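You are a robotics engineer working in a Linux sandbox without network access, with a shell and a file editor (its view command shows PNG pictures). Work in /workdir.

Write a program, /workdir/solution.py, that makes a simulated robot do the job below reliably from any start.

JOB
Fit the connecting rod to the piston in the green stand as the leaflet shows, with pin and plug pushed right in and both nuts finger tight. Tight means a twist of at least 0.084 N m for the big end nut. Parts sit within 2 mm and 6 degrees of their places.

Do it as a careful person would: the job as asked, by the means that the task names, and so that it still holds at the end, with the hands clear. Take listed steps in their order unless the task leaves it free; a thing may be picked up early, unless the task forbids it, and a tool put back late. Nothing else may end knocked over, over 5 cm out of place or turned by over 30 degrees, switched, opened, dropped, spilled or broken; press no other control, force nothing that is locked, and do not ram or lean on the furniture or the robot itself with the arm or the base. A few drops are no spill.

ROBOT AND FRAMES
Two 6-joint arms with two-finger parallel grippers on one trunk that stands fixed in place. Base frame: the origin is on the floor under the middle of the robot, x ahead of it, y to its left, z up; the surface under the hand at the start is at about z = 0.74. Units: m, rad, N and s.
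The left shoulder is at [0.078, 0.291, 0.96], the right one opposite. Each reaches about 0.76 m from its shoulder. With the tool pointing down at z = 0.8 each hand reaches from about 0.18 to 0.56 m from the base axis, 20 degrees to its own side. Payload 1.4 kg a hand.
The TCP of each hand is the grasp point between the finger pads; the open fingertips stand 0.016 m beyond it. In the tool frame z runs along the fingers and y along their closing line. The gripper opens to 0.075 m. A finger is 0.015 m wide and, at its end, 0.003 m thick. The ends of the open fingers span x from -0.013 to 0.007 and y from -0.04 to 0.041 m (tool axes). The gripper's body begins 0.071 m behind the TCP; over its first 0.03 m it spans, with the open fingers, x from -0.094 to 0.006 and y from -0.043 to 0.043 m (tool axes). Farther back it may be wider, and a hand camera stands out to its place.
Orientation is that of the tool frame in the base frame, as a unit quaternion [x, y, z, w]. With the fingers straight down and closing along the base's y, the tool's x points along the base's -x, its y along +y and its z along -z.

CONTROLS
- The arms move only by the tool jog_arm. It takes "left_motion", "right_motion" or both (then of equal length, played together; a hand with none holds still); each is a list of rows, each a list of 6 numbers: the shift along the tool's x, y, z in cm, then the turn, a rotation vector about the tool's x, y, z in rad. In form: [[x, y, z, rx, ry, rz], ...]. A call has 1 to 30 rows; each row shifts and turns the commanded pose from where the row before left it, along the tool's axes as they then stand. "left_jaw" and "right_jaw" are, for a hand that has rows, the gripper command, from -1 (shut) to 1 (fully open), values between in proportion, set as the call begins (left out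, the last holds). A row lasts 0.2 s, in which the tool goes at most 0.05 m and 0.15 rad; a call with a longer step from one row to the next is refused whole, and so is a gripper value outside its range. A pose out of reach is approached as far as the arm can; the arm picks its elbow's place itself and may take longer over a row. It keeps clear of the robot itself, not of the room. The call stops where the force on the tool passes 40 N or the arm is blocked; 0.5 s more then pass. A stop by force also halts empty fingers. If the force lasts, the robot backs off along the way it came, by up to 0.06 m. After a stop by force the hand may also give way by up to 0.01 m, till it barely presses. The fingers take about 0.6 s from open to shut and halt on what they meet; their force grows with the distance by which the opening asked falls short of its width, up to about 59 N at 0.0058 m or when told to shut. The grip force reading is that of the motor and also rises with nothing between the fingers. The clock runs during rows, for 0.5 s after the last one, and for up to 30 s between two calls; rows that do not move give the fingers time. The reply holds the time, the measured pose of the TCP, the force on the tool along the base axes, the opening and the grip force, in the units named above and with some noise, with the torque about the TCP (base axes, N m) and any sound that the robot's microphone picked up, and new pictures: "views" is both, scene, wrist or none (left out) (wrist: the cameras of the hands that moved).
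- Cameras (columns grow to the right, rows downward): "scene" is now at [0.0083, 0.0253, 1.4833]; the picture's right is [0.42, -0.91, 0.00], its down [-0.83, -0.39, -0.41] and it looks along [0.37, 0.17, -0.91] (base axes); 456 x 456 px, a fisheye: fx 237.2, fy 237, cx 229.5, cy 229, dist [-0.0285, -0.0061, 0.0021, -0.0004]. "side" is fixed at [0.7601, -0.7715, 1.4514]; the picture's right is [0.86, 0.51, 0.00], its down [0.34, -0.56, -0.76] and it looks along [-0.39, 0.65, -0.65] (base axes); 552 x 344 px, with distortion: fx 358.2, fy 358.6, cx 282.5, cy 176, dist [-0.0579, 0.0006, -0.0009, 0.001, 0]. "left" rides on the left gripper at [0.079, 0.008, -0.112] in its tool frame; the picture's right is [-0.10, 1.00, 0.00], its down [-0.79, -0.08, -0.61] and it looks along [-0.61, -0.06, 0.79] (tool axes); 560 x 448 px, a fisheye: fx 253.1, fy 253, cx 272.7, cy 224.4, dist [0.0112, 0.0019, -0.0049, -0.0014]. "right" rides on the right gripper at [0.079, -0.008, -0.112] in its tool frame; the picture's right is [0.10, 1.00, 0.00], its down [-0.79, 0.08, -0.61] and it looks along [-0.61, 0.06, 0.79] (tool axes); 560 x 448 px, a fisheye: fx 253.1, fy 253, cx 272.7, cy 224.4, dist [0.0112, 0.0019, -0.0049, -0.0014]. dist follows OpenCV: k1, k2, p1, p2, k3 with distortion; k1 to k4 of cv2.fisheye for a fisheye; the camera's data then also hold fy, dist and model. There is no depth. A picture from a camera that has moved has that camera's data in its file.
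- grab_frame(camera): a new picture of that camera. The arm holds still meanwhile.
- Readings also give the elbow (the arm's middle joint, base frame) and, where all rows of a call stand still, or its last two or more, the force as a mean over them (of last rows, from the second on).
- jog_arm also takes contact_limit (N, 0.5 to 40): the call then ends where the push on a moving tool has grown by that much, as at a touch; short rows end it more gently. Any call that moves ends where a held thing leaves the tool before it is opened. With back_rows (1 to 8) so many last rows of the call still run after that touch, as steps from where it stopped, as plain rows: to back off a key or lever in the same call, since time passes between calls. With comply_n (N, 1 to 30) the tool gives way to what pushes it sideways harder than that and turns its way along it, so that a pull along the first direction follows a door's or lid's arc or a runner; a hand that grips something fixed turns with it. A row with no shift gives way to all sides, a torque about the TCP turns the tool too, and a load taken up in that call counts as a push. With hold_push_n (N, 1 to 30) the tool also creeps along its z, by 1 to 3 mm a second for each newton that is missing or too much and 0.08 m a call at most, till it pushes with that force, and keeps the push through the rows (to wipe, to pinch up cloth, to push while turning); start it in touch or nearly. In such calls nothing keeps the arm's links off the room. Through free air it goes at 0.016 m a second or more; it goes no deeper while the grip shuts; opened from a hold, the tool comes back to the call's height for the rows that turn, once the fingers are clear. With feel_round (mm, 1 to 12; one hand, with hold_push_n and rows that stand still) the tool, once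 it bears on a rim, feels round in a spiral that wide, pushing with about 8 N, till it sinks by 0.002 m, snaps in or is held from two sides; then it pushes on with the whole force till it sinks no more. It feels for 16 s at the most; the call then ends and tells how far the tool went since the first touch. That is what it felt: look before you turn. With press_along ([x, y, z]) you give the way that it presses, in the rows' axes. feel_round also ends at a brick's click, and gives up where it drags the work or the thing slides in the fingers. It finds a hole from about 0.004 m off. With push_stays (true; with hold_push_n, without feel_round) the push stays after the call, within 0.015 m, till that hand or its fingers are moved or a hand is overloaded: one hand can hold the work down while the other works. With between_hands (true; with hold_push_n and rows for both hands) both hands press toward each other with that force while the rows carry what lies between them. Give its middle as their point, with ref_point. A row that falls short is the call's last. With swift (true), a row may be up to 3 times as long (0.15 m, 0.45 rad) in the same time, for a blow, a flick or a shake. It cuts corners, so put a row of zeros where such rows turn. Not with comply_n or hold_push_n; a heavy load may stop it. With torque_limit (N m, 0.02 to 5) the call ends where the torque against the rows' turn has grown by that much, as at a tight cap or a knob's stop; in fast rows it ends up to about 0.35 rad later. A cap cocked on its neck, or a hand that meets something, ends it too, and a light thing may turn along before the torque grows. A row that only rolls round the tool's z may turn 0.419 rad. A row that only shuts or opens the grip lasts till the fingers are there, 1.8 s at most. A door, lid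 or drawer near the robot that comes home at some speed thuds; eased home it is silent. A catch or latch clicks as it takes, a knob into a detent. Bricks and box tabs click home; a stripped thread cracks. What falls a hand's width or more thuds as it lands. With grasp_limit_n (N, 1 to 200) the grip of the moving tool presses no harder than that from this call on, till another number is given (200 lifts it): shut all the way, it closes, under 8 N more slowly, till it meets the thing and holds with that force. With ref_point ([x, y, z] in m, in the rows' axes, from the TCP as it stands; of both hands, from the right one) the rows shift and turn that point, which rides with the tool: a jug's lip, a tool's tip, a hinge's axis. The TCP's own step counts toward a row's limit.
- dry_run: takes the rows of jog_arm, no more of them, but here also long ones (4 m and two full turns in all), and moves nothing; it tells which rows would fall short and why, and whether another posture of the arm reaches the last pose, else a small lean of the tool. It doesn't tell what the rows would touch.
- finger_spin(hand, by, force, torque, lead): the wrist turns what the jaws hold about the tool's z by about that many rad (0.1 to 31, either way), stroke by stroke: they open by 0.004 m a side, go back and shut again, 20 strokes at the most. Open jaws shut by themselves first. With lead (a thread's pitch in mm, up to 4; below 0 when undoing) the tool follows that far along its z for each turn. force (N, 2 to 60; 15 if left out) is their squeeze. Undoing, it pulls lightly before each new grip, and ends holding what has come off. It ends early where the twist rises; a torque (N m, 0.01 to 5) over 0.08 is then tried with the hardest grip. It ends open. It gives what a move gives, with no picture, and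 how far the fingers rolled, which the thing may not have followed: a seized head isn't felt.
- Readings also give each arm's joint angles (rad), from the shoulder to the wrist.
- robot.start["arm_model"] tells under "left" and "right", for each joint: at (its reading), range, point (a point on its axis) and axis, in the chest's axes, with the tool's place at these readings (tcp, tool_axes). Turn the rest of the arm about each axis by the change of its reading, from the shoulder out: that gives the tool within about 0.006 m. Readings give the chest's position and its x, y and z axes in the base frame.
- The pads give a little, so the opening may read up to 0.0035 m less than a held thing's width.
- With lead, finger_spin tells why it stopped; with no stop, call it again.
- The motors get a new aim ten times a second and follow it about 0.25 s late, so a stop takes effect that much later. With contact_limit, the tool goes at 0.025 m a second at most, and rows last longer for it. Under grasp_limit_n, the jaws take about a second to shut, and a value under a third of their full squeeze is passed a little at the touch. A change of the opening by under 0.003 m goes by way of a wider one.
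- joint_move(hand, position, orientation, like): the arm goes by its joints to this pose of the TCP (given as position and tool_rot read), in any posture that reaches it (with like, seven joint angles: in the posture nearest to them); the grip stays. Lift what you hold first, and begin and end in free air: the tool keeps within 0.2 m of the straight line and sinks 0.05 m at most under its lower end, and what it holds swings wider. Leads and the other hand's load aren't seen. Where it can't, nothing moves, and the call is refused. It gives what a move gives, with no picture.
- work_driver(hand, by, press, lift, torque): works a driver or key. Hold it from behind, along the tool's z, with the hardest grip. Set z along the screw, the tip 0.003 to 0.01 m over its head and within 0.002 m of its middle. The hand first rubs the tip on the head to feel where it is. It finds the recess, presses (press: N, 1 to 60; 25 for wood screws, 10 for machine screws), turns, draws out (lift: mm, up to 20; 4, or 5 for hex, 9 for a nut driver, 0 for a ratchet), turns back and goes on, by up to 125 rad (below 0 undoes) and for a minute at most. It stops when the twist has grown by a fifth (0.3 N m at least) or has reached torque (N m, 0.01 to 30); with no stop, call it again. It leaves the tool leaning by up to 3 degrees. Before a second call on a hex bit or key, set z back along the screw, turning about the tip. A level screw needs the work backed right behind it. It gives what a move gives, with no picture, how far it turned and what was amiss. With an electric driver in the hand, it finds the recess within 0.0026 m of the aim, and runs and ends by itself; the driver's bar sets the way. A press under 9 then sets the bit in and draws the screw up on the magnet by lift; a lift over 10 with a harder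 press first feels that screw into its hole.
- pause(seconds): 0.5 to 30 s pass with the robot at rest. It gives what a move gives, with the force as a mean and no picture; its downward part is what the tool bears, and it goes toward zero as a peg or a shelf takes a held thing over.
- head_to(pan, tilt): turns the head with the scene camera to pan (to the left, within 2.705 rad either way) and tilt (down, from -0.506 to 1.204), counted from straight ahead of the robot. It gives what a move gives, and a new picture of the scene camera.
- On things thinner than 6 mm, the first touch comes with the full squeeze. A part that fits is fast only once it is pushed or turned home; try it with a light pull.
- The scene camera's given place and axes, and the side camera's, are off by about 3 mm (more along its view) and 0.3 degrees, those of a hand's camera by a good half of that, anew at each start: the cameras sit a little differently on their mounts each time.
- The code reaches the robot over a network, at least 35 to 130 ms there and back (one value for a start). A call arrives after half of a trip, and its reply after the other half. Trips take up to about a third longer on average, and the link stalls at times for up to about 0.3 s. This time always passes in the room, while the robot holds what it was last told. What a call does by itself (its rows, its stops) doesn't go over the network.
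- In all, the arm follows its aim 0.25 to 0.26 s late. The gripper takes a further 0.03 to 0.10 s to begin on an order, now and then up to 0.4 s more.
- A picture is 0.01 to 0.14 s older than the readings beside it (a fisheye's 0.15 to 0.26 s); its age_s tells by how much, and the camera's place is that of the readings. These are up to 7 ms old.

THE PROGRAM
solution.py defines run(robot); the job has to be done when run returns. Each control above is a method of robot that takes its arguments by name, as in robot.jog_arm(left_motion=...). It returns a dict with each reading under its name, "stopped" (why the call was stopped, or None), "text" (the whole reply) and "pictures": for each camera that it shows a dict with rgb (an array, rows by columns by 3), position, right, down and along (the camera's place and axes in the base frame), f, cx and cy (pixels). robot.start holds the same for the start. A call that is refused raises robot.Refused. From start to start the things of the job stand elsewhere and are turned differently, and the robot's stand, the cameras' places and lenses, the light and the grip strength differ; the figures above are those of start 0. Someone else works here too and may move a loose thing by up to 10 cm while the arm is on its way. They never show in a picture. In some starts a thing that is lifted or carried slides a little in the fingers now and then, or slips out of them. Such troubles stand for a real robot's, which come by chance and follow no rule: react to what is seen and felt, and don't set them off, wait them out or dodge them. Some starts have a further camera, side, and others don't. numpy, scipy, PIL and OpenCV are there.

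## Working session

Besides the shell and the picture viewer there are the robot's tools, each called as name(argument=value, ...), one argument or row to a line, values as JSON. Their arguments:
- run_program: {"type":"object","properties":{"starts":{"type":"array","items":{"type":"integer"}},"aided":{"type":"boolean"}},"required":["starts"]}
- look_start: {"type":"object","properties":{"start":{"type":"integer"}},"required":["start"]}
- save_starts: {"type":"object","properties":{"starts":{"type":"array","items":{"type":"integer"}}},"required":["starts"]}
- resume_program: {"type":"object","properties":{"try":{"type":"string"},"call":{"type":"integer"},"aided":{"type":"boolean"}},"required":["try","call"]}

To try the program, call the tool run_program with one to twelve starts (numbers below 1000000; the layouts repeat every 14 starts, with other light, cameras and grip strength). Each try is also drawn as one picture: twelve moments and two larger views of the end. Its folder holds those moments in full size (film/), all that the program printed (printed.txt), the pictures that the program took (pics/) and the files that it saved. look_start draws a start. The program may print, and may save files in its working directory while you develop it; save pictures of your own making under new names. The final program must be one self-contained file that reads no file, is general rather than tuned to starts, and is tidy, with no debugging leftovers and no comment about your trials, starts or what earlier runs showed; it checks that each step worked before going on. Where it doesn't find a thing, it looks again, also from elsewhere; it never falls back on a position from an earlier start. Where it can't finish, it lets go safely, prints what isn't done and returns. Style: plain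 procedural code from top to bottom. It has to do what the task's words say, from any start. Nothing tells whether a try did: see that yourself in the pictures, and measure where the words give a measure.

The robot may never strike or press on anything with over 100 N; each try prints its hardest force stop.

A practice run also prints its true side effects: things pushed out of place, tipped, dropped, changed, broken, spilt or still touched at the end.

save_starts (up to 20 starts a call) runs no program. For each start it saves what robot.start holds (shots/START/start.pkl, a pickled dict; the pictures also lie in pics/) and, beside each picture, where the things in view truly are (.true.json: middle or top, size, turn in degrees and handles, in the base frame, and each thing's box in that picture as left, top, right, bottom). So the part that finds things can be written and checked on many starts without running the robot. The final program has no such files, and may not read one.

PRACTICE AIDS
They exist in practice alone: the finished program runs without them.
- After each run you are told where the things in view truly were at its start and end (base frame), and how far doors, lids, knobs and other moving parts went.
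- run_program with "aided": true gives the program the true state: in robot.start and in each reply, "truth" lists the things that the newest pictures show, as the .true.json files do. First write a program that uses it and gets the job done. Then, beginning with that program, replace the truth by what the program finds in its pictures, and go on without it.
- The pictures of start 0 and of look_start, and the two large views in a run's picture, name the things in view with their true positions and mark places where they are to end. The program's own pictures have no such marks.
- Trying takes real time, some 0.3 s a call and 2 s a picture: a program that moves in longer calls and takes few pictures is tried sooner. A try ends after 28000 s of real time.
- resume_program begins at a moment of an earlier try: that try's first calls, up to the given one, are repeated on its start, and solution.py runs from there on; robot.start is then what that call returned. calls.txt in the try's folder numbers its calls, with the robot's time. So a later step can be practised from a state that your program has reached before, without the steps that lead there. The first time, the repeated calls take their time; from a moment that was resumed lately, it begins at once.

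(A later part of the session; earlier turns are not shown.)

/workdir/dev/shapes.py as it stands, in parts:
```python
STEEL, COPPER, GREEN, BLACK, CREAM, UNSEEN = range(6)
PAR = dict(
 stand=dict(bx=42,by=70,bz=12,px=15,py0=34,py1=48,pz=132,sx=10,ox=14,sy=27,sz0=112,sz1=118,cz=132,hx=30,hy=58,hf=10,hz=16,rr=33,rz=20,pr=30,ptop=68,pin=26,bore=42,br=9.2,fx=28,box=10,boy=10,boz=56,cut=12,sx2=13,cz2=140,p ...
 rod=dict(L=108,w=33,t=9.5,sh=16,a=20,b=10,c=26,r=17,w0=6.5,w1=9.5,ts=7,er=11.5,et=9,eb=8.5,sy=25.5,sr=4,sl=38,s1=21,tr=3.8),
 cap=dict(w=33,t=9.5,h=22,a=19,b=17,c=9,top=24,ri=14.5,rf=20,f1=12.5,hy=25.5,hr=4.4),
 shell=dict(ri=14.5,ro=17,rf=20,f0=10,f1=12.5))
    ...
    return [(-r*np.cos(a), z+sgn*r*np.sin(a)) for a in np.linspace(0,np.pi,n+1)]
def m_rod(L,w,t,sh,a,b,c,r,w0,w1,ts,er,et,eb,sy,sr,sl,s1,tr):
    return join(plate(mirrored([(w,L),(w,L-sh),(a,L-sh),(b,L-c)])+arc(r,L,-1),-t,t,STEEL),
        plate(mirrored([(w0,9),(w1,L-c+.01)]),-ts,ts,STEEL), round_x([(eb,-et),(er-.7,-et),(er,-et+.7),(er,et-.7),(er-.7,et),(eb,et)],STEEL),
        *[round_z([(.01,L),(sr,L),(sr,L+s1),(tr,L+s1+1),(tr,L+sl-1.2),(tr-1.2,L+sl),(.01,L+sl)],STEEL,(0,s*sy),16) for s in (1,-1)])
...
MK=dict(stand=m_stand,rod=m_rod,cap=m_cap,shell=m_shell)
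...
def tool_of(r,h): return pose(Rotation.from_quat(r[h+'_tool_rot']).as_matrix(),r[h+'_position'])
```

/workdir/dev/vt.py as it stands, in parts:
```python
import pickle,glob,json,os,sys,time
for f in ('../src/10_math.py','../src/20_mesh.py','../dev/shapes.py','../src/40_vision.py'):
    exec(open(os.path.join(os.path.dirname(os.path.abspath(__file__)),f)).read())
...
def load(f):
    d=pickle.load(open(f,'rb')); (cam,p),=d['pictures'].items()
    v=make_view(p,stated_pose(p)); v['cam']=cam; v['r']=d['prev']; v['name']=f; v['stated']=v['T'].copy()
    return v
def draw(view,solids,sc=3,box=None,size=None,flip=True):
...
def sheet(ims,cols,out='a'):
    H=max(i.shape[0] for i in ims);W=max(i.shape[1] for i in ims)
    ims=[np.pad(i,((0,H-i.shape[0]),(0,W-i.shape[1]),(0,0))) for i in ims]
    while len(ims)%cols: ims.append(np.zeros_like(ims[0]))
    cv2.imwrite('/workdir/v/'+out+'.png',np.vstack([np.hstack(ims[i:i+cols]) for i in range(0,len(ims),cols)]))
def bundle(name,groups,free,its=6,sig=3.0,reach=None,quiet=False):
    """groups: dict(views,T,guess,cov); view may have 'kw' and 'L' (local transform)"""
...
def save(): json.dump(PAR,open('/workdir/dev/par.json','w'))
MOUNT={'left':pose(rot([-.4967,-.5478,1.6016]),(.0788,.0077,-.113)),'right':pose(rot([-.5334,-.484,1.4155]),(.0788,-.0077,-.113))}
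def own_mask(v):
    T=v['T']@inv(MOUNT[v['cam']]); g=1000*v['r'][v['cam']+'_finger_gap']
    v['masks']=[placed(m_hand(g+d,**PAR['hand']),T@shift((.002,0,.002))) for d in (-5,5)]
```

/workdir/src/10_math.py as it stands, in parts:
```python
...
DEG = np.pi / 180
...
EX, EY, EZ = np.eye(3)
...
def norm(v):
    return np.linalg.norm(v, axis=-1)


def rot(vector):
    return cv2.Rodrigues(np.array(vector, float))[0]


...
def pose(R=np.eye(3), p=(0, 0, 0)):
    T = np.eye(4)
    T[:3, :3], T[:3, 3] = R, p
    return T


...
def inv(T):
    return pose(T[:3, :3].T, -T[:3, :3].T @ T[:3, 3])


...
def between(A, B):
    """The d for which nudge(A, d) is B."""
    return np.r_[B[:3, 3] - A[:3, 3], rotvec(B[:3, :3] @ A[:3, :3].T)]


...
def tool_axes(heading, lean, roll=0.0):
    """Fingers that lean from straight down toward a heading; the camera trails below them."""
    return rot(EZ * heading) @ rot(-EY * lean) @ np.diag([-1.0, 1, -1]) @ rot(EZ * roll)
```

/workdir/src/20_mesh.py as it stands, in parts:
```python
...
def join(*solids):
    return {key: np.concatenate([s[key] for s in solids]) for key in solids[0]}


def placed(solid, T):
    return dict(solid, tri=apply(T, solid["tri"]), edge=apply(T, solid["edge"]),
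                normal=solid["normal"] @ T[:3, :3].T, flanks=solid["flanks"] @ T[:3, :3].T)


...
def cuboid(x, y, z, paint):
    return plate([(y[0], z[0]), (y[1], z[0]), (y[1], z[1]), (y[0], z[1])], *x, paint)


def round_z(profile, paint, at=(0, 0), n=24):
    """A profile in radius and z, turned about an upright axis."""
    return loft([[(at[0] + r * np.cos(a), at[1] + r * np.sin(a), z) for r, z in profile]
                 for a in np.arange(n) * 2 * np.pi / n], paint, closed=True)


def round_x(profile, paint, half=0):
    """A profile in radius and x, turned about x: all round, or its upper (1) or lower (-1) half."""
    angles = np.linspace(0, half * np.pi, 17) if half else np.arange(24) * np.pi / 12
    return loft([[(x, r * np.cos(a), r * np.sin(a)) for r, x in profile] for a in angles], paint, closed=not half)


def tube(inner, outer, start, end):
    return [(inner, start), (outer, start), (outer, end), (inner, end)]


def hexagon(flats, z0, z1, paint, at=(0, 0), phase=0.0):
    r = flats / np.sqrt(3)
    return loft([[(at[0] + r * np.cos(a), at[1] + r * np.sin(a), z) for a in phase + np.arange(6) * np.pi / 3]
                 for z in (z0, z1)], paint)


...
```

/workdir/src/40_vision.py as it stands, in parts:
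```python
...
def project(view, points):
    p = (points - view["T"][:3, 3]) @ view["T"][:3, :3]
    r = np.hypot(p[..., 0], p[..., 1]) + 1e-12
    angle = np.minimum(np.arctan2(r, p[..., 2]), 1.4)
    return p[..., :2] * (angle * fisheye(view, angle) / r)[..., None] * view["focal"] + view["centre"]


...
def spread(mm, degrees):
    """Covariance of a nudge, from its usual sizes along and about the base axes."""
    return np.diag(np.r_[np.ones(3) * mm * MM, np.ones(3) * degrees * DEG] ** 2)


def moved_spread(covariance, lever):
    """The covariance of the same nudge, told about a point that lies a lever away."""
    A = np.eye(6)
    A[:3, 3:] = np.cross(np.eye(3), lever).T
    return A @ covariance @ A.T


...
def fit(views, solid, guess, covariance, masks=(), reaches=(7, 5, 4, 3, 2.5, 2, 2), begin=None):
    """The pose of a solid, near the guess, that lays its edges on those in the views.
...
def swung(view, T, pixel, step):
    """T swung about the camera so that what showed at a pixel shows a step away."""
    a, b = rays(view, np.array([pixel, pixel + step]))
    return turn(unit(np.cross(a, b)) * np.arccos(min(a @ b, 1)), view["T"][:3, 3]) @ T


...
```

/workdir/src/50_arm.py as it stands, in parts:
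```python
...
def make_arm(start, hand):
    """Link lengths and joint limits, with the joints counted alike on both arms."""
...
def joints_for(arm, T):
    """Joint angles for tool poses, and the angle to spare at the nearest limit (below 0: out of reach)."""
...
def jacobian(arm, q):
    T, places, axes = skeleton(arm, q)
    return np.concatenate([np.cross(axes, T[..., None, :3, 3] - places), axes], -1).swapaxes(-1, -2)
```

View /workdir/v/a.png

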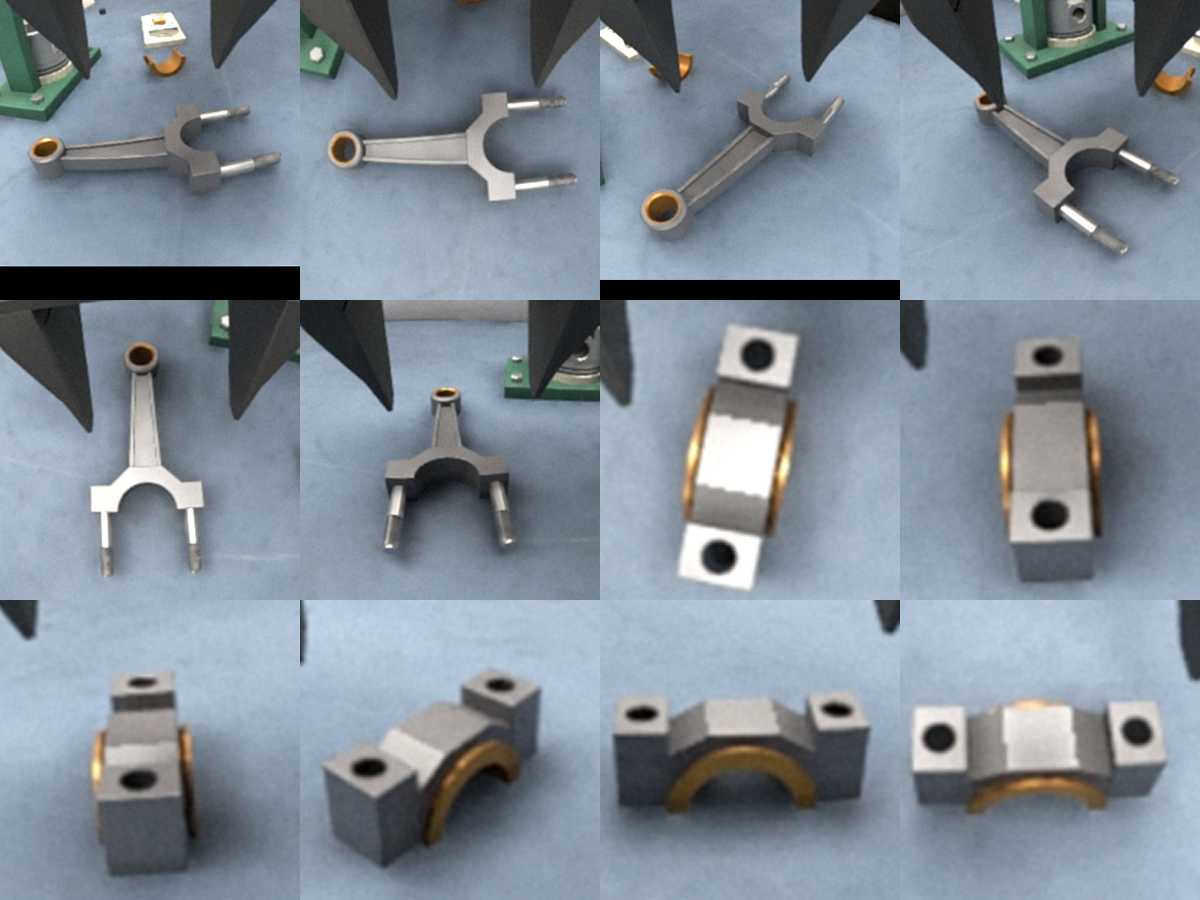

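```bash
cd /workdir/dev; cat > p2.py <<'E'
from vt import *
import vt
def truthT(t,nm):
    y=t['yaw']*DEG
    if nm=='rod':
        # model: x thickness, y across, z from eye to studs
        z=-np.array([np.cos(y+np.pi/2),np.sin(y+np.pi/2),0]); x=EZ; R=np.c_[x,np.cross(z,x),z]
        return pose(R,np.r_[t['centre'][:2],.7495]-z*(.079-.0115))
    if nm=='cap': return pose(rot(EZ*(y+np.pi/2)),np.r_[t['centre'][:2],.74])
    if nm=='shell': return pose(rot(EZ*(y+np.pi/2)),np.r_[t['centre'][:2],.76])
def groups(nm,key,files):
    G=[]
    for f in files:
        v=load(f); own_mask(v); d=pickle.load(open(f,'rb'))
        t=[x for x in d['truth'] if x['name']==key]
        if not t: continue
        T=truthT(t[0],nm); M=MK[nm](**PAR[nm])
        cov=moved_spread(spread(6,2.5),T[:3,3]-tool_of(v['r'],v['cam'])[:3,3])
        best=None
        for dx in (-8,0,8):
          for dy in (-8,0,8):
            c=project(v,T[:3,3])
            r=vt.fit([v],M,T,cov,begin=swung(v,T,c,np.array([dx,dy])),reaches=(9,7,5,4,3,2.5,2))
            if best is None or r[2]>best[2]: best=r
        print(f,best[2],between(T,best[0])*1000)
        G.append(dict(views=[v],T=best[0],guess=T,cov=cov,sc=best[2]))
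    return G
if __name__=='__main__':
    out={}
    for nm,key in (('rod','connecting rod'),('cap','rod cap'),('shell','bearing shell')):
        fs=sorted(glob.glob('../runs/005_start*/%s*.pkl'%nm))
        if nm=='shell': fs+=sorted(glob.glob('../runs/006_start*/shell*.pkl'))
        out[nm]=groups(nm,key,fs)
    pickle.dump(out,open('parts.pkl','wb'))
E
time python3 p2.py
```

```text
../runs/005_start28/rod_l008.pkl 0.40546339045579644 [  3.14  -1.56  -8.46  24.55  52.62 -23.79]
../runs/005_start28/rod_l009.pkl 0.6179494250123545 [  2.61  -1.97  -3.65 -25.17  54.2  -40.12]
../runs/005_start28/rod_l010.pkl 0.44990694755374194 [ -0.31  -3.49  -5.19   0.4   25.91 -22.72]
../runs/005_start28/rod_l011.pkl 0.5044688419406597 [  3.47  -1.38  -3.97  -4.61  31.58 -28.44]
../runs/005_start28/rod_l012.pkl 0.5699154816553478 [  0.88   0.81  -3.23 -46.37  27.52 -31.76]
../runs/005_start28/rod_l013.pkl 0.48189719824594174 [  3.53   1.1   -2.12  23.92  23.   -21.32]
../runs/005_start28/rod_l014.pkl 0.5383771447509288 [  1.98   3.05  -4.65  21.69  45.11 -33.72]
../runs/005_start28/cap_l000.pkl 0.7344656584875114 [ -2.44   2.48   2.49  -0.53  23.37 -35.46]
../runs/005_start28/cap_l001.pkl 0.6625036200947221 [ -1.    -0.33  -2.3    5.4   67.49 -38.24]
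../runs/005_start28/cap_l002.pkl 0.6579548242419511 [ -1.52   2.15  -4.35  30.67  94.86 -23.49]
../runs/005_start28/cap_l003.pkl 0.5520257675847755 [  0.79   3.34  -4.08  47.86 -32.31 -36.05]
../runs/005_start28/cap_l004.pkl 0.5421944413375156 [-2.67  2.33 -1.6  13.39 34.31 -1.89]
../runs/005_start28/cap_l005.pkl 0.6271115686944942 [ -3.64   0.73  -3.12 -42.15  34.27 -35.04]
../runs/005_start28/cap_l006.pkl 0.559677812533549 [ -0.55  -0.16  -2.51  44.    54.71 -29.83]
../runs/005_start28/cap_l007.pkl 0.49440343249113394 [ -3.3   -0.77  -0.93  51.01  18.19 -33.77]
../runs/005_start28/shell_l015.pkl 0.8024500138762519 [  2.15   4.42   1.75  18.39  21.72 -21.35]
../runs/005_start28/shell_l016.pkl 0.9032615868858007 [ -0.16   2.86  -0.65   8.73   0.24 -30.43]
../runs/005_start28/shell_l017.pkl 0.8749460092483584 [  0.03   0.21   1.31  10.57  21.02 -34.17]
../runs/005_start28/shell_l018.pkl 0.8587623273614032 [  2.28   0.46   0.7   23.18  17.2  -14.08]
../runs/005_start28/shell_l019.pkl 0.8466547738797334 [ 2.77  0.18 -0.44 16.75  9.8  -8.08]
../runs/005_start28/shell_l020.pkl 0.8483635224984581 [  0.02   0.69   2.29  17.28  14.61 -20.68]
../runs/005_start28/shell_l021.pkl 0.7147390595354313 [ -0.71  -0.86   0.9   17.3   13.66 -17.58]
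../runs/006_start0/shell_l020.pkl 0.7952801099785428 [  1.98  -1.22   3.7    8.93  22.4  -29.25]
../runs/006_start0/shell_l021.pkl 0.7602311843797649 [  3.35   1.14  -0.11  20.46  14.68 -21.27]
../runs/006_start0/shell_l022.pkl 0.5732843067445471 [  1.59  -0.6    1.03  36.32  20.36 -17.4 ]
../runs/006_start14/shell_l020.pkl 0.18687186617774648 [-4.94 -1.82 -0.23 -1.47  7.9   2.71]
../runs/006_start14/shell_l021.pkl 0.6581660027805748 [  0.32   1.38  -2.97   9.9   33.93 -51.66]
../runs/006_start14/shell_l022.pkl 0.7799501910939206 [  4.66  -0.03  -2.48  21.51  10.96 -11.94]
../runs/006_start28/shell_l020.pkl 0.0 [0. 0. 0. 0. 0. 0.]
../runs/006_start28/shell_l021.pkl 0.0 [0. 0. 0. 0. 0. 0.]
../runs/006_start28/shell_l022.pkl 0.0 [0. 0. 0. 0. 0. 0.]
../runs/006_start42/shell_l020.pkl 0.8613295158091011 [  1.27   1.64   2.05  10.24   7.39 -36.46]
../runs/006_start42/shell_l021.pkl 0.8548315539568528 [ -2.56   3.17  -0.08  20.5   14.93 -11.48]
../runs/006_start42/shell_l022.pkl 0.70388602611954 [ -4.53  -4.15  -0.94  17.84  14.06 -17.26]
../runs/006_start56/shell_l020.pkl 0.898468335435471 [  5.44   0.73  -0.59   6.42   8.85 -16.98]
../runs/006_start56/shell_l021.pkl 0.8305898771904368 [ -1.97  -1.     4.12  13.6   19.02 -15.43]
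../runs/006_start56/shell_l022.pkl 0.7298730578317815 [ -1.11   3.24  -1.1  -37.09 -16.78 -79.21]
../runs/006_start70/shell_l020.pkl 0.8761853743097755 [  2.62  -2.59  -3.16  14.36  14.01 -18.79]
../runs/006_start70/shell_l021.pkl 0.92036378109751 [  2.57  -1.75   0.32   8.64  12.12 -28.32]
../runs/006_start70/shell_l022.pkl 0.8704652900036943 [  2.27  -1.91   0.24   6.44  11.92 -32.45]
real	0m12.376s
user	0m19.106s
sys	0m0.836s
```

```bash
cd /workdir/dev; python3 - <<'E'
import re
s=open('shapes.py').read()
s=s.replace("def m_rod(L,w,t,sh,a,b,c,r,w0,w1,ts,er,et,eb,sy,sr,sl,s1,tr):","def m_rod(L,w,t,sh,a,b,c,r,w0,w1,ts,er,et,eb,sy,sr,sl,s1,tr):\n    sl=158-L-er")
open('shapes.py','w').write(s)
E
cat > p3.py <<'E'
from vt import *
import vt
D=pickle.load(open('parts.pkl','rb'))
ims=[]
for nm,fixed in (('rod',('sl','w')),('cap',('w',)),('shell',('rf',))):
    G=[g for g in D[nm] if g['sc']>.4]
    free=[k for k in PAR[nm] if k not in fixed]
    bundle(nm,G,free,12,sig=2)
    bundle(nm,G,free,6,sig=1,reach=2)
    M=MK[nm](**PAR[nm])
    for g in G[:4] if nm!='cap' else G[2:6]: ims.append(draw(g['views'][0],[placed(M,g['T'])],size=(330,300)))
save(); pickle.dump(D,open('parts.pkl','wb'))
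sheet(ims,4)
E
time python3 p3.py
```

```text
rod score 0.619 L=106.06 w=33.00 t=8.78 sh=15.57 a=21.20 b=10.17 c=26.39 r=17.23 w0=6.27 w1=9.75 ts=5.12 er=11.98 et=8.41 eb=8.68 sy=26.28 sr=1.48 sl=38.00 s1=19.93 tr=2.11
rod score 0.622 L=105.93 w=33.00 t=8.67 sh=15.56 a=21.20 b=10.15 c=26.39 r=17.23 w0=6.28 w1=9.74 ts=5.11 er=12.09 et=8.42 eb=8.73 sy=26.24 sr=1.50 sl=38.00 s1=19.87 tr=2.14
cap score 0.778 w=33.00 t=9.33 h=23.79 a=19.34 b=16.48 c=9.05 top=22.87 ri=14.81 rf=19.87 f1=12.65 hy=26.15 hr=4.56
cap score 0.772 w=33.00 t=9.33 h=23.80 a=19.34 b=16.48 c=9.12 top=22.82 ri=14.80 rf=19.92 f1=12.65 hy=26.13 hr=4.56
shell score 0.811 ri=14.53 ro=16.91 rf=20.00 f0=10.24 f1=12.53
shell score 0.810 ri=14.53 ro=16.91 rf=20.00 f0=10.21 f1=12.53
real	0m8.862s
user	0m12.691s
sys	0m0.961s
```

View /workdir/v/a.png

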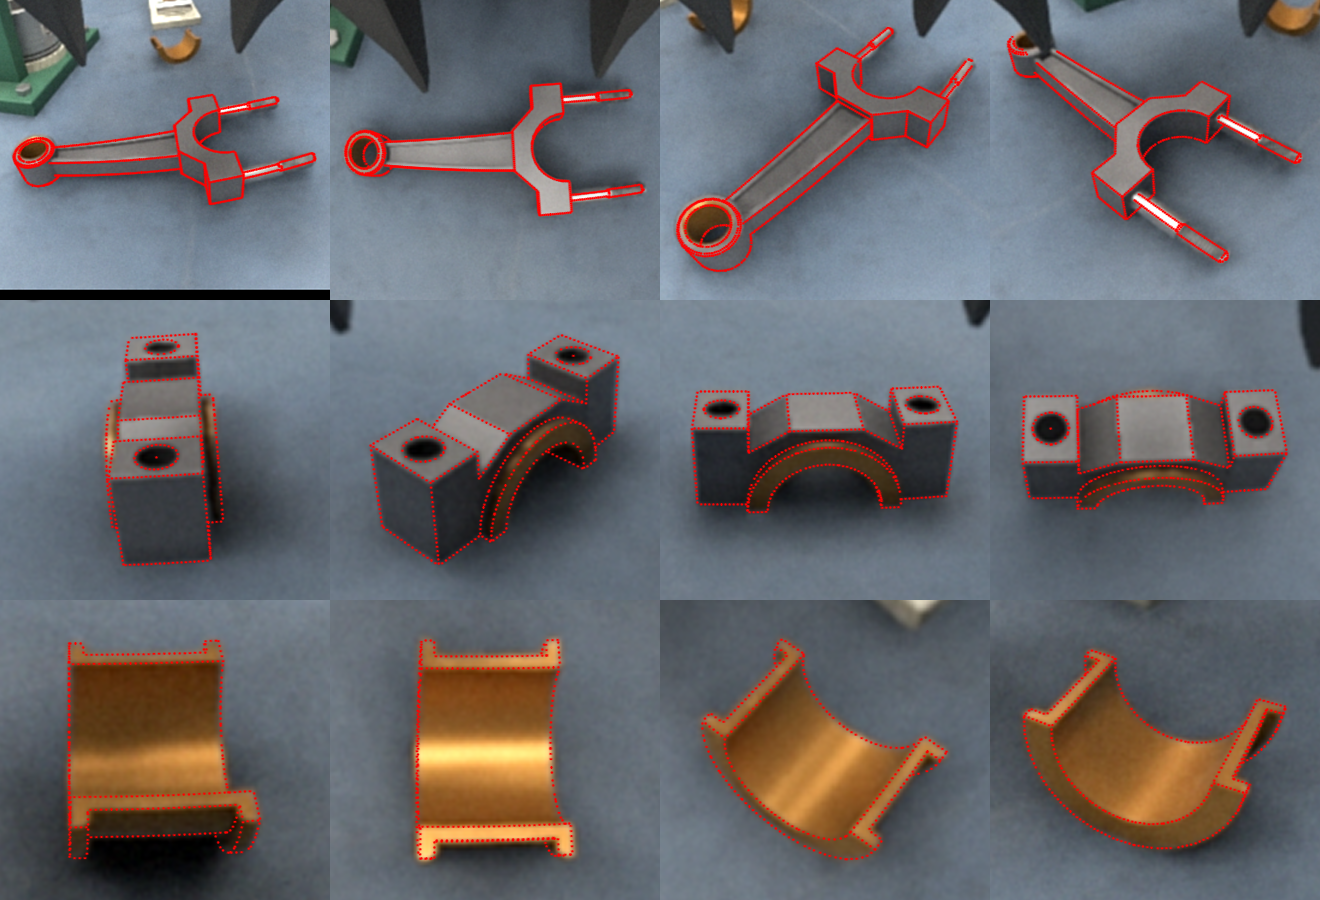

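```bash
cd /workdir/dev; cat > p1.py <<'E'
from vt import *
PAR['rod'].update(sr=3.9,tr=3.5,t=9.3,et=9.0,L=106,sh=15.8,sy=26.15); save()
ims=[]
for nm,key,size,n in (('block','pin block',.15,6),('block','pin plug',.04,6),('nut','big end nut',.022,4)):
  for f in sorted(glob.glob('../runs/006_start[047]*/%s*.pkl'%nm))[:n]:
    v=load(f); d=pickle.load(open(f,'rb'))
    t=[x for x in d['truth'] if x['name']==key]
    if not t: print(f,'none'); continue
    t=min(t,key=lambda t:norm(v['T'][:3,3]-t['centre'])); c=project(v,np.array(t['centre'])); dist=norm(v['T'][:3,3]-t['centre']); r=253*(size*.5+.012)/dist
    lo=c-r; sc=300/(2*r)
    im=cv2.warpAffine(np.clip(v['image']*(1.1 if nm=='block' else 2),0,255)[:,:,::-1].astype(np.uint8),np.array([[sc,0,-lo[0]*sc],[0,sc,-lo[1]*sc]]),(300,300),flags=cv2.INTER_CUBIC)[::-1,::-1]
    ims.append(im)
sheet(ims,4)
E
python3 p1.py
```

```text
(no output)
```

View /workdir/v/a.png

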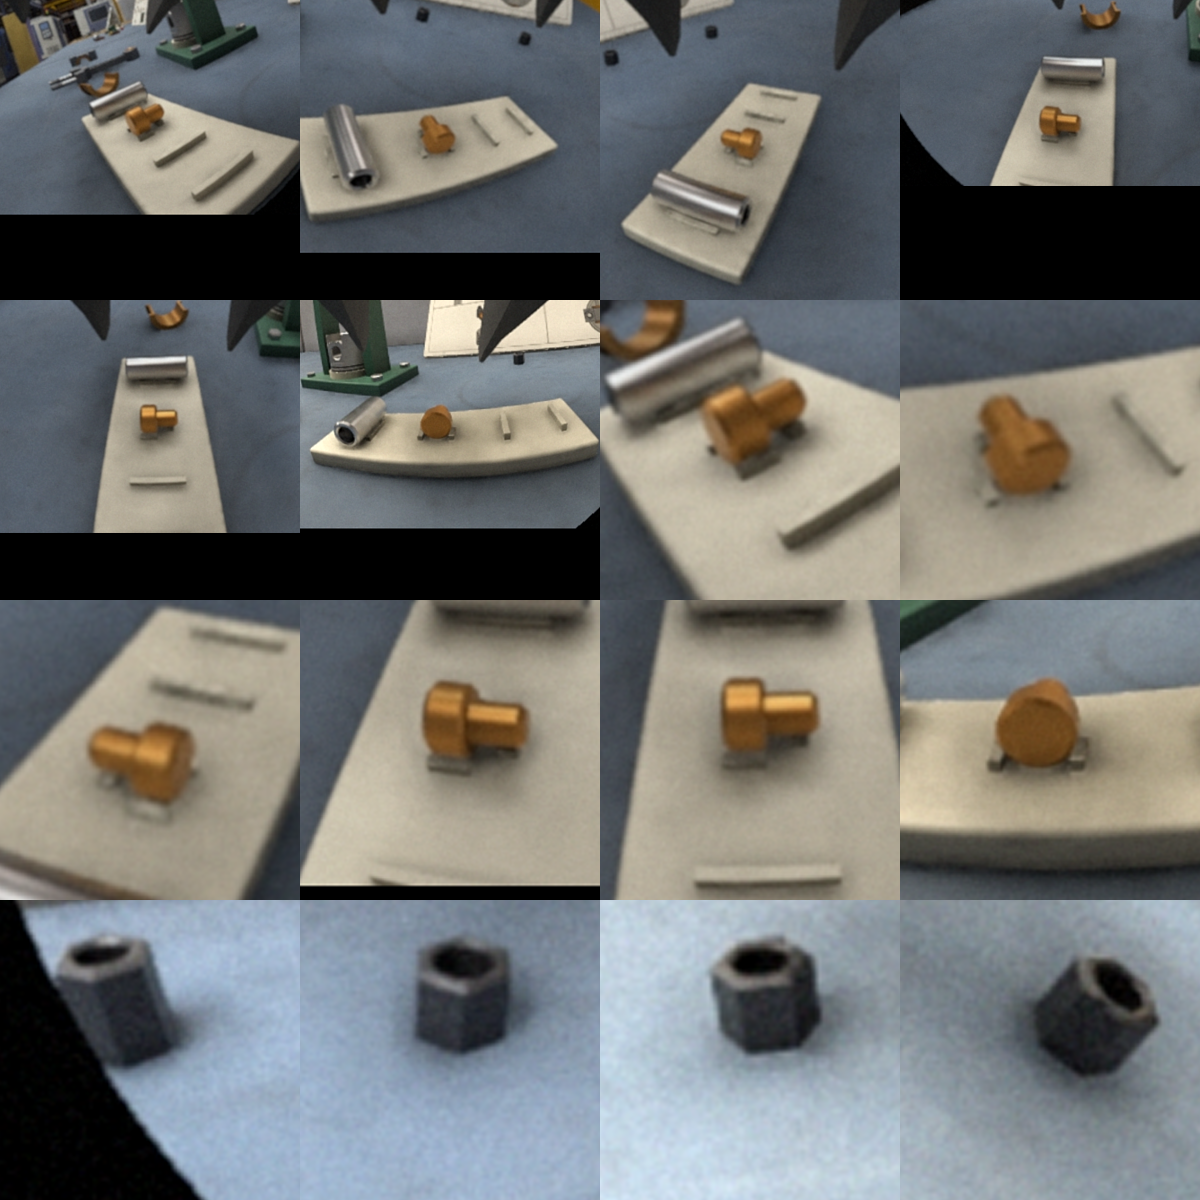

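```bash
cd /workdir/dev; cat >> shapes.py <<'E'
PAR.update(pin=dict(r=7.95,ri=4.9,h=20.5,c=1.0),plug=dict(r=7.95,rs=4.6,hd=-1,c=1.0,c2=1.0,h=10),nut=dict(f=13,h=13,ri=4.5),block=dict(x=28,y=73,z=10,r0=-32,r1=-60,rl=14,rz=14))
def m_pin(r,ri,h,c): return round_x([(ri,-h),(r-c,-h),(r,c-h),(r,h-c),(r-c,h),(ri,h)],STEEL)
def m_plug(r,rs,hd,c,c2,h): return round_x([(.01,-h),(r-c,-h),(r,c-h),(r,hd-c),(r-c,hd),(rs,hd),(rs,h-c2),(rs-c2,h),(.01,h)],COPPER)
def m_nut(f,h,ri): return join(hexagon(f,0,h,BLACK,phase=np.pi/6),round_z(tube(.01,ri,h-1,h+.01),BLACK,n=16))
def m_block(x,y,z,r0,r1,rl,rz): return join(cuboid((-x,x),(-y,y),(0,z),CREAM),*[cuboid((-rl,rl),(r-1.3,r+1.3),(z,rz),CREAM) for r in (r0,r1)])
MK.update(pin=m_pin,plug=m_plug,nut=m_nut,block=m_block)
E
cat > p4.py <<'E'
from vt import *
import p2
def truthT(t,nm):
    y=t['yaw']*DEG
    if nm in('pin','plug'): return pose(rot(EZ*(y+np.pi/2)),t['centre'])
    if nm=='block': return pose(rot(EZ*(y+np.pi/2)),np.r_[t['centre'][:2],.74])
    if nm=='nut': return pose(rot(EZ*y),np.r_[t['centre'][:2],.74])
p2.truthT=truthT
import io,contextlib
ims=[]; D=pickle.load(open('parts.pkl','rb'))
for nm,key,pre,fixed in (('pin','gudgeon pin','block',['h']),('plug','pin plug','block',['h']),('block','pin block','block',['y']),('nut','big end nut','nut',['h'])):
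    with contextlib.redirect_stdout(io.StringIO()):
        G=p2.groups(nm,key,sorted(glob.glob('../runs/006_start[01457]*/%s*.pkl'%pre)))
    print(np.array([g['sc'] for g in G]))
    G=[g for g in G if g['sc']>.5]; D[nm]=G
    if not G: continue
    bundle(nm,G,[k for k in PAR[nm] if k not in fixed],9,sig=1.5)
    for g in G[:4]: ims.append(draw(g['views'][0],[placed(MK[nm](**PAR[nm]),g['T'])],size=(280,220)))
save(); sheet(ims,4); pickle.dump(D,open('parts.pkl','wb'))
E
sed -i "s/        if not t: continue/        t.sort(key=lambda t:norm(v['T'][:3,3]+.14*v['T'][:3,2]-t['centre']))\n        if not t: continue/" p2.py; python3 p4.py
python3 - <<'E'
import json,glob,numpy as np
for s in range(14):
    T={}
    for f in glob.glob('/workdir/shots/%d/pics/*.true.json'%s):
        for t in json.load(open(f))['things']: T[t['name']]=t
    if 'pin block' not in T: print(s,'no block'); continue
    b=T['pin block']; y=np.radians(b['yaw']+90); R=np.array([[np.cos(y),-np.sin(y)],[np.sin(y),np.cos(y)]])
    print(s,b['centre'],b['yaw']+90,[(k[:6],np.round((np.array(T[k]['centre'])-b['centre'])[:2]@R*1000,1),T[k]['yaw']-b['yaw']) for k in ('gudgeon pin','pin plug') if k in T])
E
```

```text
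[0.75 0.53 0.83 0.69 0.74 0.8  0.57 0.78 0.61 0.81 0.66 0.72 0.78 0.64 0.77 0.76 0.89 0.89 0.74 0.85 0.72 0.75 0.53 0.59 0.73]
pin score 0.747 r=7.89 ri=5.49 h=20.50 c=0.85
[0.71 0.79 0.73 0.72 0.49 0.7  0.68 0.71 0.39 0.69 0.71 0.8  0.84 0.82 0.46 0.63 0.79 0.85 0.8  0.86 0.36 0.75 0.47 0.8  0.52]
plug score 0.709 r=8.26 rs=4.73 hd=-3.02 c=0.15 c2=1.79 h=10.00
[0.57 0.71 0.7  0.91 0.75 0.64 0.63 0.8  0.92 0.83 0.55 0.7  0.71 0.54 0.69 0.67 0.82 0.81 0.6  0.81 0.62 0.89 0.6  0.64 0.77]
block score 0.779 x=27.78 y=73.00 z=8.43 r0=-31.26 r1=-60.55 rl=12.88 rz=11.86
[0.64 0.62 0.67 0.58 0.68 0.61 0.66 0.68 0.68 0.64]
nut score 0.704 f=13.76 h=13.00 ri=5.05
0 [0.462, -0.167, 0.747] 14.0 [('gudgeo', array([-0. , 49.5]), 0.0), ('pin pl', array([1. , 3.9]), 0.0)]
1 [0.435, -0.179, 0.747] -1.0 [('gudgeo', array([ 0.1, 50. ]), 0.0), ('pin pl', array([1.9, 5. ]), 0.0)]
2 [0.386, -0.047, 0.747] 25.0 [('gudgeo', array([-0. , 49.7]), 0.0), ('pin pl', array([0.8, 4. ]), 0.0)]
3 [0.381, -0.409, 0.747] -61.0 [('gudgeo', array([-0.1, 49.2]), 0.0), ('pin pl', array([1.1, 4. ]), 0.0)]
4 [0.464, 0.059, 0.747] 57.0 [('gudgeo', array([-0.2, 49.9]), 0.0), ('pin pl', array([0.9, 4.1]), 0.0)]
5 [0.439, -0.134, 0.747] 3.0 [('gudgeo', array([-0.4, 49.1]), 0.0), ('pin pl', array([1.2, 3.9]), 0.0)]
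6 no block
7 [0.482, -0.061, 0.747] 30.0 [('gudgeo', array([-0.2, 49.7]), 0.0), ('pin pl', array([1.6, 4.8]), 0.0)]
8 [0.417, -0.175, 0.747] -38.0 [('gudgeo', array([-0.4, 49.2]), 0.0), ('pin pl', array([1.1, 3.4]), 0.0)]
9 [0.361, -0.058, 0.747] 16.0 [('gudgeo', array([-0.2, 50. ]), 0.0), ('pin pl', array([1.4, 4.8]), 0.0)]
10 [0.417, -0.163, 0.747] 11.0 [('gudgeo', array([-0.7, 49. ]), 0.0), ('pin pl', array([1.7, 3.7]), 0.0)]
11 no block
12 [0.519, -0.265, 0.747] -17.0 [('gudgeo', array([-0.6, 50. ]), 0.0), ('pin pl', array([0.7, 4.4]), 0.0)]
13 [0.418, -0.141, 0.747] -32.0 [('gudgeo', array([ 0.6, 49.9]), 0.0), ('pin pl', array([1.8, 4.7]), 0.0)]
```

```bash
cd /workdir; python3 - <<'E'
import json
P=json.load(open('dev/par.json'))
P['nut'].update(f=13.1,h=12.5,ri=4.8); P['block'].update(z=9,rz=12.5); P['plug'].update(r=8.1,c=.6,c2=1.3); P['pin'].update(ri=5.3)
json.dump(P,open('dev/par.json','w'))
E
cat dev/e2.py dev/e3.py | cut -c1-220; ls runs/003_start0 runs/004_start0 runs/005_start0 | head -50; head -c 2500 runs/003_start0/printed.txt
```

```text
def run(robot):
    S['r'] = robot.start
    h = 'left'; a = make_arm(robot.start, h); log = []
    T = pose(tool_R(D(-10), D(45)), (.55, .08, .95))
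    t0 = time.time()
    r = robot.joint_move(hand=h, position=T[:3, 3].tolist(), orientation=Rot.from_matrix(T[:3, :3]).as_quat().tolist())
    print(r['text'])
    q0, e = ik(a, T); C = T
    def cmd(q, tag, extra=0):
        nonlocal C
        B = fk(a, q)
        r = jog(robot, h, rows_between(C, B) + [[0] * 6] * extra); C = B
        log.append((tag, q.copy(), {k: v for k, v in r.items() if k != 'pictures'}))
    cmd(q0, -1)
    for j in range(6):
        for v in list(np.arange(1, 9) * .005) + [.04, .04, .041, .042, .043, .044] + list(np.arange(7, -9, -1) * .005) + [-.02, 0]:
            q = q0.copy(); q[j] += v; cmd(q, j)
    print(time.time() - t0)
    pickle.dump((a, log), open('log.pkl', 'wb'))
def run(robot):
    init(robot); t0 = time.time()
    pan = robot.start['head pan, tilt'][0]
    if abs(pan - 0.436) < .002:      # gripper views
        goto(robot, 'left', pose(tool_R(D(-75), D(65)), (.36, .10, 1.0)))
        S['r'] = robot.head_to(pan=-0.1, tilt=0.9)
        for i, (p, az, tilt, roll, jaw) in enumerate([((.40, -.06, .90), 15, 0, 0, 1), ((.40, -.06, .90), 15, 0, 0, -1), ((.38, .0, .93), 15, 0, 0, -1), ((.40, -.08, .90), -75, 0, 0, 1), ((.40, -.08, .90), -75, 0, 0, -1)
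            goto(robot, 'right', pose(tool_R(D(az), D(tilt), D(roll)), p), jaw=jaw)
            play(robot, 'right', [], extra=3)
            snap(robot, 'left', 'grip%02d' % i)
            if i < 2: snap(robot, 'right', 'own%02d' % i)
    else:
        h = 'left'; a = S[h]; log = []
        T = pose(tool_R(D(-10), D(45)), (.55, .08, .95))
        S['r'] = robot.joint_move(hand=h, position=T[:3, 3].tolist(), orientation=Rot.from_matrix(T[:3, :3]).as_quat().tolist()); a['C'] = T
        q0, e = ik(a, T)
        def cmd(qs, tag, extra=0):
            r = play(robot, h, [fk(a, q) for q in qs], extra)
            log.append((tag, np.array(qs), {k: v for k, v in r.items() if k != 'pictures'}))
        rng = np.random.default_rng(0)
        if abs(pan + 0.183) < .002:   # repeatability of continuous approach
            for amp, n in ((3, 1), (3, 3), (4, 6)):
                for sg in (np.array([1, 1, 1, 1, 1, 1]), np.array([-1, -1, -1, -1, -1, -1]), np.array([1, 1, -1, -1, 1, 1])):
                    for k in range(8):
                        q = q0 + rng.normal(0, .004, 6)
                        b = -sg * BAND * amp
                        cmd([q + b / 2, q + b, q + b] + [q + b * (1 - (i + 1) / n) for i in range(n)], (amp, n, tuple(sg)))
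        elif abs(pan + 0.113) < .002:   # pulses
            for j in range(4):
                for sg in (1, -1):
                    for m in (1, 1.25, 1.5, 1.5, 1.75, 1.75, 2, 2, 2.25, 2.25, 2.5, 2.5, 3, 3):
                        q = qmeas(h); p = q.copy(); p[j] += sg * m * BAND[j]
                        cmd([q, p, q], (j, sg, m))
        else:    # decaying dither
            for n, amp in ((8, 3), (14, 3), (14, 2)):
                for k in range(12):
                    q = q0 + rng.normal(0, .01, 6)
                    cmd([q + (-1) ** i * BAND * (amp + (0.7 - amp) * i / (n - 1)) * np.array([1, 1, -1, -1, 1, 1]) for i in range(n)] + [q], (n, amp))
        pickle.dump((a, log), open('log.pkl', 'wb'))
    print(time.time() - t0)
runs/003_start0:
calls.txt
film
film.png
log.pkl
pics
printed.txt
solution.py

runs/004_start0:
calls.txt
film
film.png
grip00.pkl
grip01.pkl
grip02.pkl
grip03.pkl
grip04.pkl
grip05.pkl
grip06.pkl
grip07.pkl
grip08.pkl
grip09.pkl
grip10.pkl
grip11.pkl
own00.pkl
own01.pkl
pics
printed.txt
solution.py

runs/005_start0:
calls.txt
film
film.png
pics
printed.txt
solution.py
stand_l000.pkl
stand_l001.pkl
stand_l002.pkl
stand_l003.pkl
stand_l004.pkl
stand_l005.pkl
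stand_l006.pkl
stand_l007.pkl
stand_l008.pkl
stand_l009.pkl
stand_l010.pkl
clock: 1.1
left_position: [0.5296, 0.0814, 0.9386]
left_tool_rot: [0.079, 0.935, -0.037, 0.344]
left_ft_force: [-3.2, 1.9, -0.1]
left_ft_torque: [-0.01, 0.02, 0.04]
left_finger_gap: 0.075
left_finger_force: 0.1
left_joint angles: [0.473, 0.515, 0.0, 1.452, 0.489, 1.751, 0.239]
left_elbow: [0.1929, 0.232, 1.19]
right_position: [0.2594, -0.4702, 0.9773]
right_tool_rot: [0.006, 1.0, -0.004, -0.003]
right_ft_force: [-0.2, 0.4, 0.4]
right_ft_torque: [0.0, -0.02, 0.03]
right_finger_gap: 0.075
right_finger_force: 0.0
right_joint angles: [-0.607, 0.096, 0.0, 1.737, 1.309, 1.58, -0.595]
right_elbow: [0.0969, -0.3261, 1.223]
chest position: [-0.0001, -0.0, 0.9601]
chest axes: [[1.0, 0.0, 0.0], [0.0, 1.0, 0.0], [0.0, 0.0, 1.0]]
head pan, tilt: [0.436, 1.147]
131.29109740257263
```

```bash
cd /workdir/dev; cat > a4.py <<'E'
from vt import *
exec(open('../src/50_arm.py').read())
np.set_printoptions(precision=1,linewidth=250)
st=pickle.load(open('../shots/0/start.pkl','rb')); A=make_arm(st,'left')
a,log=pickle.load(open('../runs/003_start0/log.pkl','rb'))
q0=log[0][1]; m0=joints_for(A,pose(tool_axes(-10*DEG,45*DEG),(.55,.08,.95)))[0]
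print(q0,m0)
for j in range(6):
    L=[l for l in log if l[0]==j]
    if j==0: print('cmd',np.array([(l[1]-q0)[j]*1e3 for l in L]))
    print(j,np.array([(joints_for(A,tool_of(l[2],'left'))[0]-m0)[j]*1e3 for l in L]))
print(np.array([(joints_for(A,tool_of(l[2],'left'))[0]-m0)*1e3 for l in log if l[0]==0]).T)
print(log[5][2]['left_position'],log[5][2]['left_tool_rot'])
E
python3 a4.py
```

```text
[0.5 0.5 1.4 0.4 1.8 0.2] [-0.5  0.5  1.2  0.7 -0.2 -0.2]
cmd [  5.  10.  15.  20.  25.  30.  35.  40.  40.  40.  41.  42.  43.  44.  35.  30.  25.  20.  15.  10.   5.   0.  -5. -10. -15. -20. -25. -30. -35. -40. -20.   0.]
0 [ -5.6 -10.  -10.4 -14.3 -18.8 -24.3 -26.8 -34.  -33.7 -33.9 -34.5 -34.7 -36.3 -38.8 -35.5 -33.  -31.5 -25.2 -19.7 -16.  -11.2  -6.1  -1.5   3.9   8.8  15.7  19.4  25.6  27.5  36.   28.    4.4]
1 [-12.3  -6.8  -2.8   0.1   0.3   8.7  11.7  22.6  22.7  22.9  23.1  23.1  22.3  22.1  22.8  23.1  23.   23.3  22.4  21.9  22.7  21.6  19.6  20.   16.3  15.7   8.9   2.    1.2  -8.2  -7.3  -7.6]
2 [  5.    5.    6.4   3.6   8.3  11.2  22.9  19.7  20.5  20.8  22.   22.   24.8  28.4  28.1  27.5  26.6  26.1  24.7  24.6  26.7  16.9   7.    6.4   3.9  -2.   -2.2 -17.2 -21.7 -27.8 -26.6  -8.5]
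3 [  7.1   7.5   5.1   8.   16.6  16.7  22.   21.4  21.2  20.8  20.3  29.1  30.2  30.2  30.   30.2  30.1  31.9  32.1  29.5  28.7  22.7  20.8  15.3   7.    0.6   1.    1.1 -14.3 -14.1 -14.4 -10. ]
4 [  2.1   3.8   2.7   0.8  -7.  -14.  -13.2 -20.9 -20.8 -20.8 -20.4 -20.4 -30.8 -30.7 -30.6 -27.6 -26.9 -27.6 -28.3 -15.7 -14.3  -5.2  -0.1  -0.4  10.7  14.1  13.6  27.1  26.2  37.3  36.9  15.4]
5 [ -3.6  -3.4  -5.1 -10.  -12.  -18.4 -20.8 -27.  -27.  -27.  -26.9 -31.2 -34.2 -34.2 -33.  -31.4 -33.1 -33.  -22.6 -22.6 -14.3  -9.8  -5.2   1.9   5.6  12.   12.1  19.9  23.2  29.5  30.1  15.8]
[[ -5.6 -10.  -10.4 -14.3 -18.8 -24.3 -26.8 -34.  -33.7 -33.9 -34.5 -34.7 -36.3 -38.8 -35.5 -33.  -31.5 -25.2 -19.7 -16.  -11.2  -6.1  -1.5   3.9   8.8  15.7  19.4  25.6  27.5  36.   28.    4.4]
 [-11.8 -12.7 -13.8 -13.4 -15.  -13.6 -12.  -13.2 -13.8 -13.6 -13.1 -12.9 -14.1 -13.7 -13.5 -12.7 -13.3 -12.1 -11.4 -11.7 -12.4 -12.8 -11.9 -12.4 -11.  -11.7  -9.7 -10.4 -10.7 -10.6  -9.7 -10.9]
 [ 11.3  12.6  13.8  13.3  15.8  13.1  10.2  11.8  13.   12.6  11.1  10.8  14.3  13.3  13.1  11.   12.4  11.    9.1   9.1  10.3  12.   11.1  10.3   7.7  10.    5.7   6.8   7.7   9.2   4.5   6.8]
 [ 22.4  14.3  11.1  11.1  10.   12.   13.7  12.4  11.2  11.3  12.5  12.6   8.7   9.7   9.3  10.9  10.   10.1  12.   12.5  10.3   8.9   9.   10.3  11.6   9.3  13.1  12.5  10.6   8.6  14.5  12.3]
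 [ 12.2   5.7   6.5   7.1   8.    5.8   4.1   4.6   7.3   7.2   6.8   6.6   5.    4.    5.5   4.7   5.    5.3   5.1   5.1   3.9   4.    4.    4.4   3.7   2.2   3.8   4.7   2.3   3.3   3.9   4. ]
 [-10.6  -9.2  -9.3  -9.1  -7.6  -7.9  -9.8  -6.2  -4.7  -4.8  -5.3  -5.4  -6.1  -6.2  -5.6  -4.9  -5.7  -6.   -7.2  -5.6  -6.5  -5.9  -5.5  -4.6  -5.9  -4.9  -6.3  -4.8  -6.1  -6.6  -4.2  -6. ]]
[0.5402, 0.0719, 0.9502] [0.088, 0.922, -0.04, 0.375]
```

```bash
cd /workdir/dev; cat >> a4.py <<'E'
print()
sg=np.array([-1,1,1,1,-1,-1])
sg=np.array([np.sign(np.polyfit([(l[1]-q0)[j] for l in log if l[0]==j],[joints_for(A,tool_of(l[2],'left'))[0][j] for l in log if l[0]==j],1)[0]) for j in range(6)])
for j in range(6):
    L=[l for l in log if l[0]==j]
    e=np.array([(m0+sg*(l[1]-q0)-joints_for(A,tool_of(l[2],'left'))[0])[j] for l in L])
    t=np.array([(jacobian(A,joints_for(A,tool_of(l[2],'left'))[0]).T@np.r_[l[2]['left_ft_force'],l[2]['left_ft_torque']])[j] for l in L])
    p=np.polyfit(e,t,1); print(j,p[0],(t-np.polyval(p,e)).std(),e.min(),e.max())
d=pickle.load(open('../runs/006_start0/stand_l003.pkl','rb')); print({k:v for k,v in d['pictures']['left'].items() if k!='rgb'})
for s in (0,14,42,56,70):
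  for h in 'lr':
    v=load('../runs/006_start%d/own_%s2.pkl'%(s,h)); print(between(MOUNT[v['cam']],inv(tool_of(v['r'],v['cam']))@v['T'])*1e3,v['focal'],v['centre'])
E
python3 a4.py | tail -18; cat fh.py
```

```text
0 -21.719828841654788 0.3150637682051228 -0.008158094758137335 0.007490205743208966
1 -6.733482564036023 0.32033282695225873 -0.036228160030086776 0.024745406785930735
2 -35.712254984050105 0.39421257380027597 -0.022842235998912885 0.020304028544888553
3 -5.221463050367015 0.1919726253611298 -0.031128885523849625 0.020675336963361435
4 -1.662402200027099 0.0959314806832406 -0.021788074899485782 0.013311735132763625
5 -2.6265002405684372 0.04441563639027271 -0.01579300668866554 0.012978855021069269
{'position': array([ 0.4, -0.1,  0.8]), 'right': array([-0.4,  0.9, -0. ]), 'down': array([-0.3, -0.1,  1. ]), 'along': array([0.9, 0.4, 0.3]), 'f': 253.1, 'cx': 272.7, 'cy': 224.4, 'fy': 253.0, 'dist': array([ 0.,  0., -0., -0.]), 'model': 'fisheye', 'age_s': 0.224}
[-0.   0.7  0.3 -1.4  2.6  0.5] [253.1 253. ] [272.7 224.4]
[-0.3 -0.3 -0.1 -1.5  2.5  1. ] [253.1 253. ] [272.7 224.4]
[-0.2 -0.6  0.2 -1.7  0.3 -0.6] [253.1 253. ] [272.7 224.4]
[ 0.2 -0.1  0.   0.7 -1.5 -1.8] [253.1 253. ] [272.7 224.4]
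[-0.7 -0.8  0.1  0.7 -0.5  1. ] [253.1 253. ] [272.7 224.4]
[ 0.2  0.3 -0.3  0.2 -0.5  0.9] [253.1 253. ] [272.7 224.4]
[ 0.4 -0.8  0.2  0.5 -0.5 -1.3] [253.1 253. ] [272.7 224.4]
[-0.3  0.6 -0.3  1.9  0.2 -0.1] [253.1 253. ] [272.7 224.4]
[-0.8  0.4  0.2  2.3 -0.8  0. ] [253.1 253. ] [272.7 224.4]
[ 0.2 -0.3 -0.5  0.8  0.8  0.3] [253.1 253. ] [272.7 224.4]
from vt import *
G=[];MM_={h:[] for h in HANDS}
def add(vs,h):
    for v in vs:
        MM_[h].append(between(np.eye(4),inv(tool_of(v['r'],h))@v['T']))
        v['T']=MOUNT[h]; v['kw']=dict(gap={.038:37.5,.037:37.5}.get(v['r'][h+'_finger_gap'],1000*v['r'][h+'_finger_gap'])); v['only']=BLACK
    G.append(dict(views=vs,T=np.eye(4),guess=np.eye(4),cov=moved_spread(spread(1.7,.17),-MOUNT[h][:3,3])))
for s in (0,14,28,42,56,70):
    for h in HANDS: add([load(f) for f in glob.glob(f'../runs/006_start{s}/own_{h[0]}*.pkl')],h)
for s in range(1,20):
    d=pickle.load(open(f'../shots/{s}/start.pkl','rb'))
    for h in HANDS:
        p=d['pictures'][h]; v=make_view(p,stated_pose(p)); v['r']=d; add([v],h)
PAR['hand'].update(z0=10,xa0=6,xb0=-3,t0=1.7,z3=-60)
free=[k for k in PAR['hand'] if k not in('z1','z2','z3','y0','y1','y2','y3')]
bundle('hand',G,['z0'],4,sig=.1,reach=8)
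bundle('hand',G,free,12,sig=2)
print(np.array([between(MOUNT[HANDS[i%2]],inv(g['T'])@MOUNT[HANDS[i%2]]) for i,g in enumerate(G)]).std(0)*1000)
print(np.array([between(MOUNT[HANDS[i%2]],inv(g['T'])@MOUNT[HANDS[i%2]]) for i,g in enumerate(G)]).mean(0)*1000)
save()
sheet([draw(g['views'][k],[placed(m_hand(**g['views'][k]['kw'],**PAR['hand']),g['T'])],box=(130,160,420,350),sc=2) for g,k in ((G[0],0),(G[1],1),(G[2],2))],3)
```

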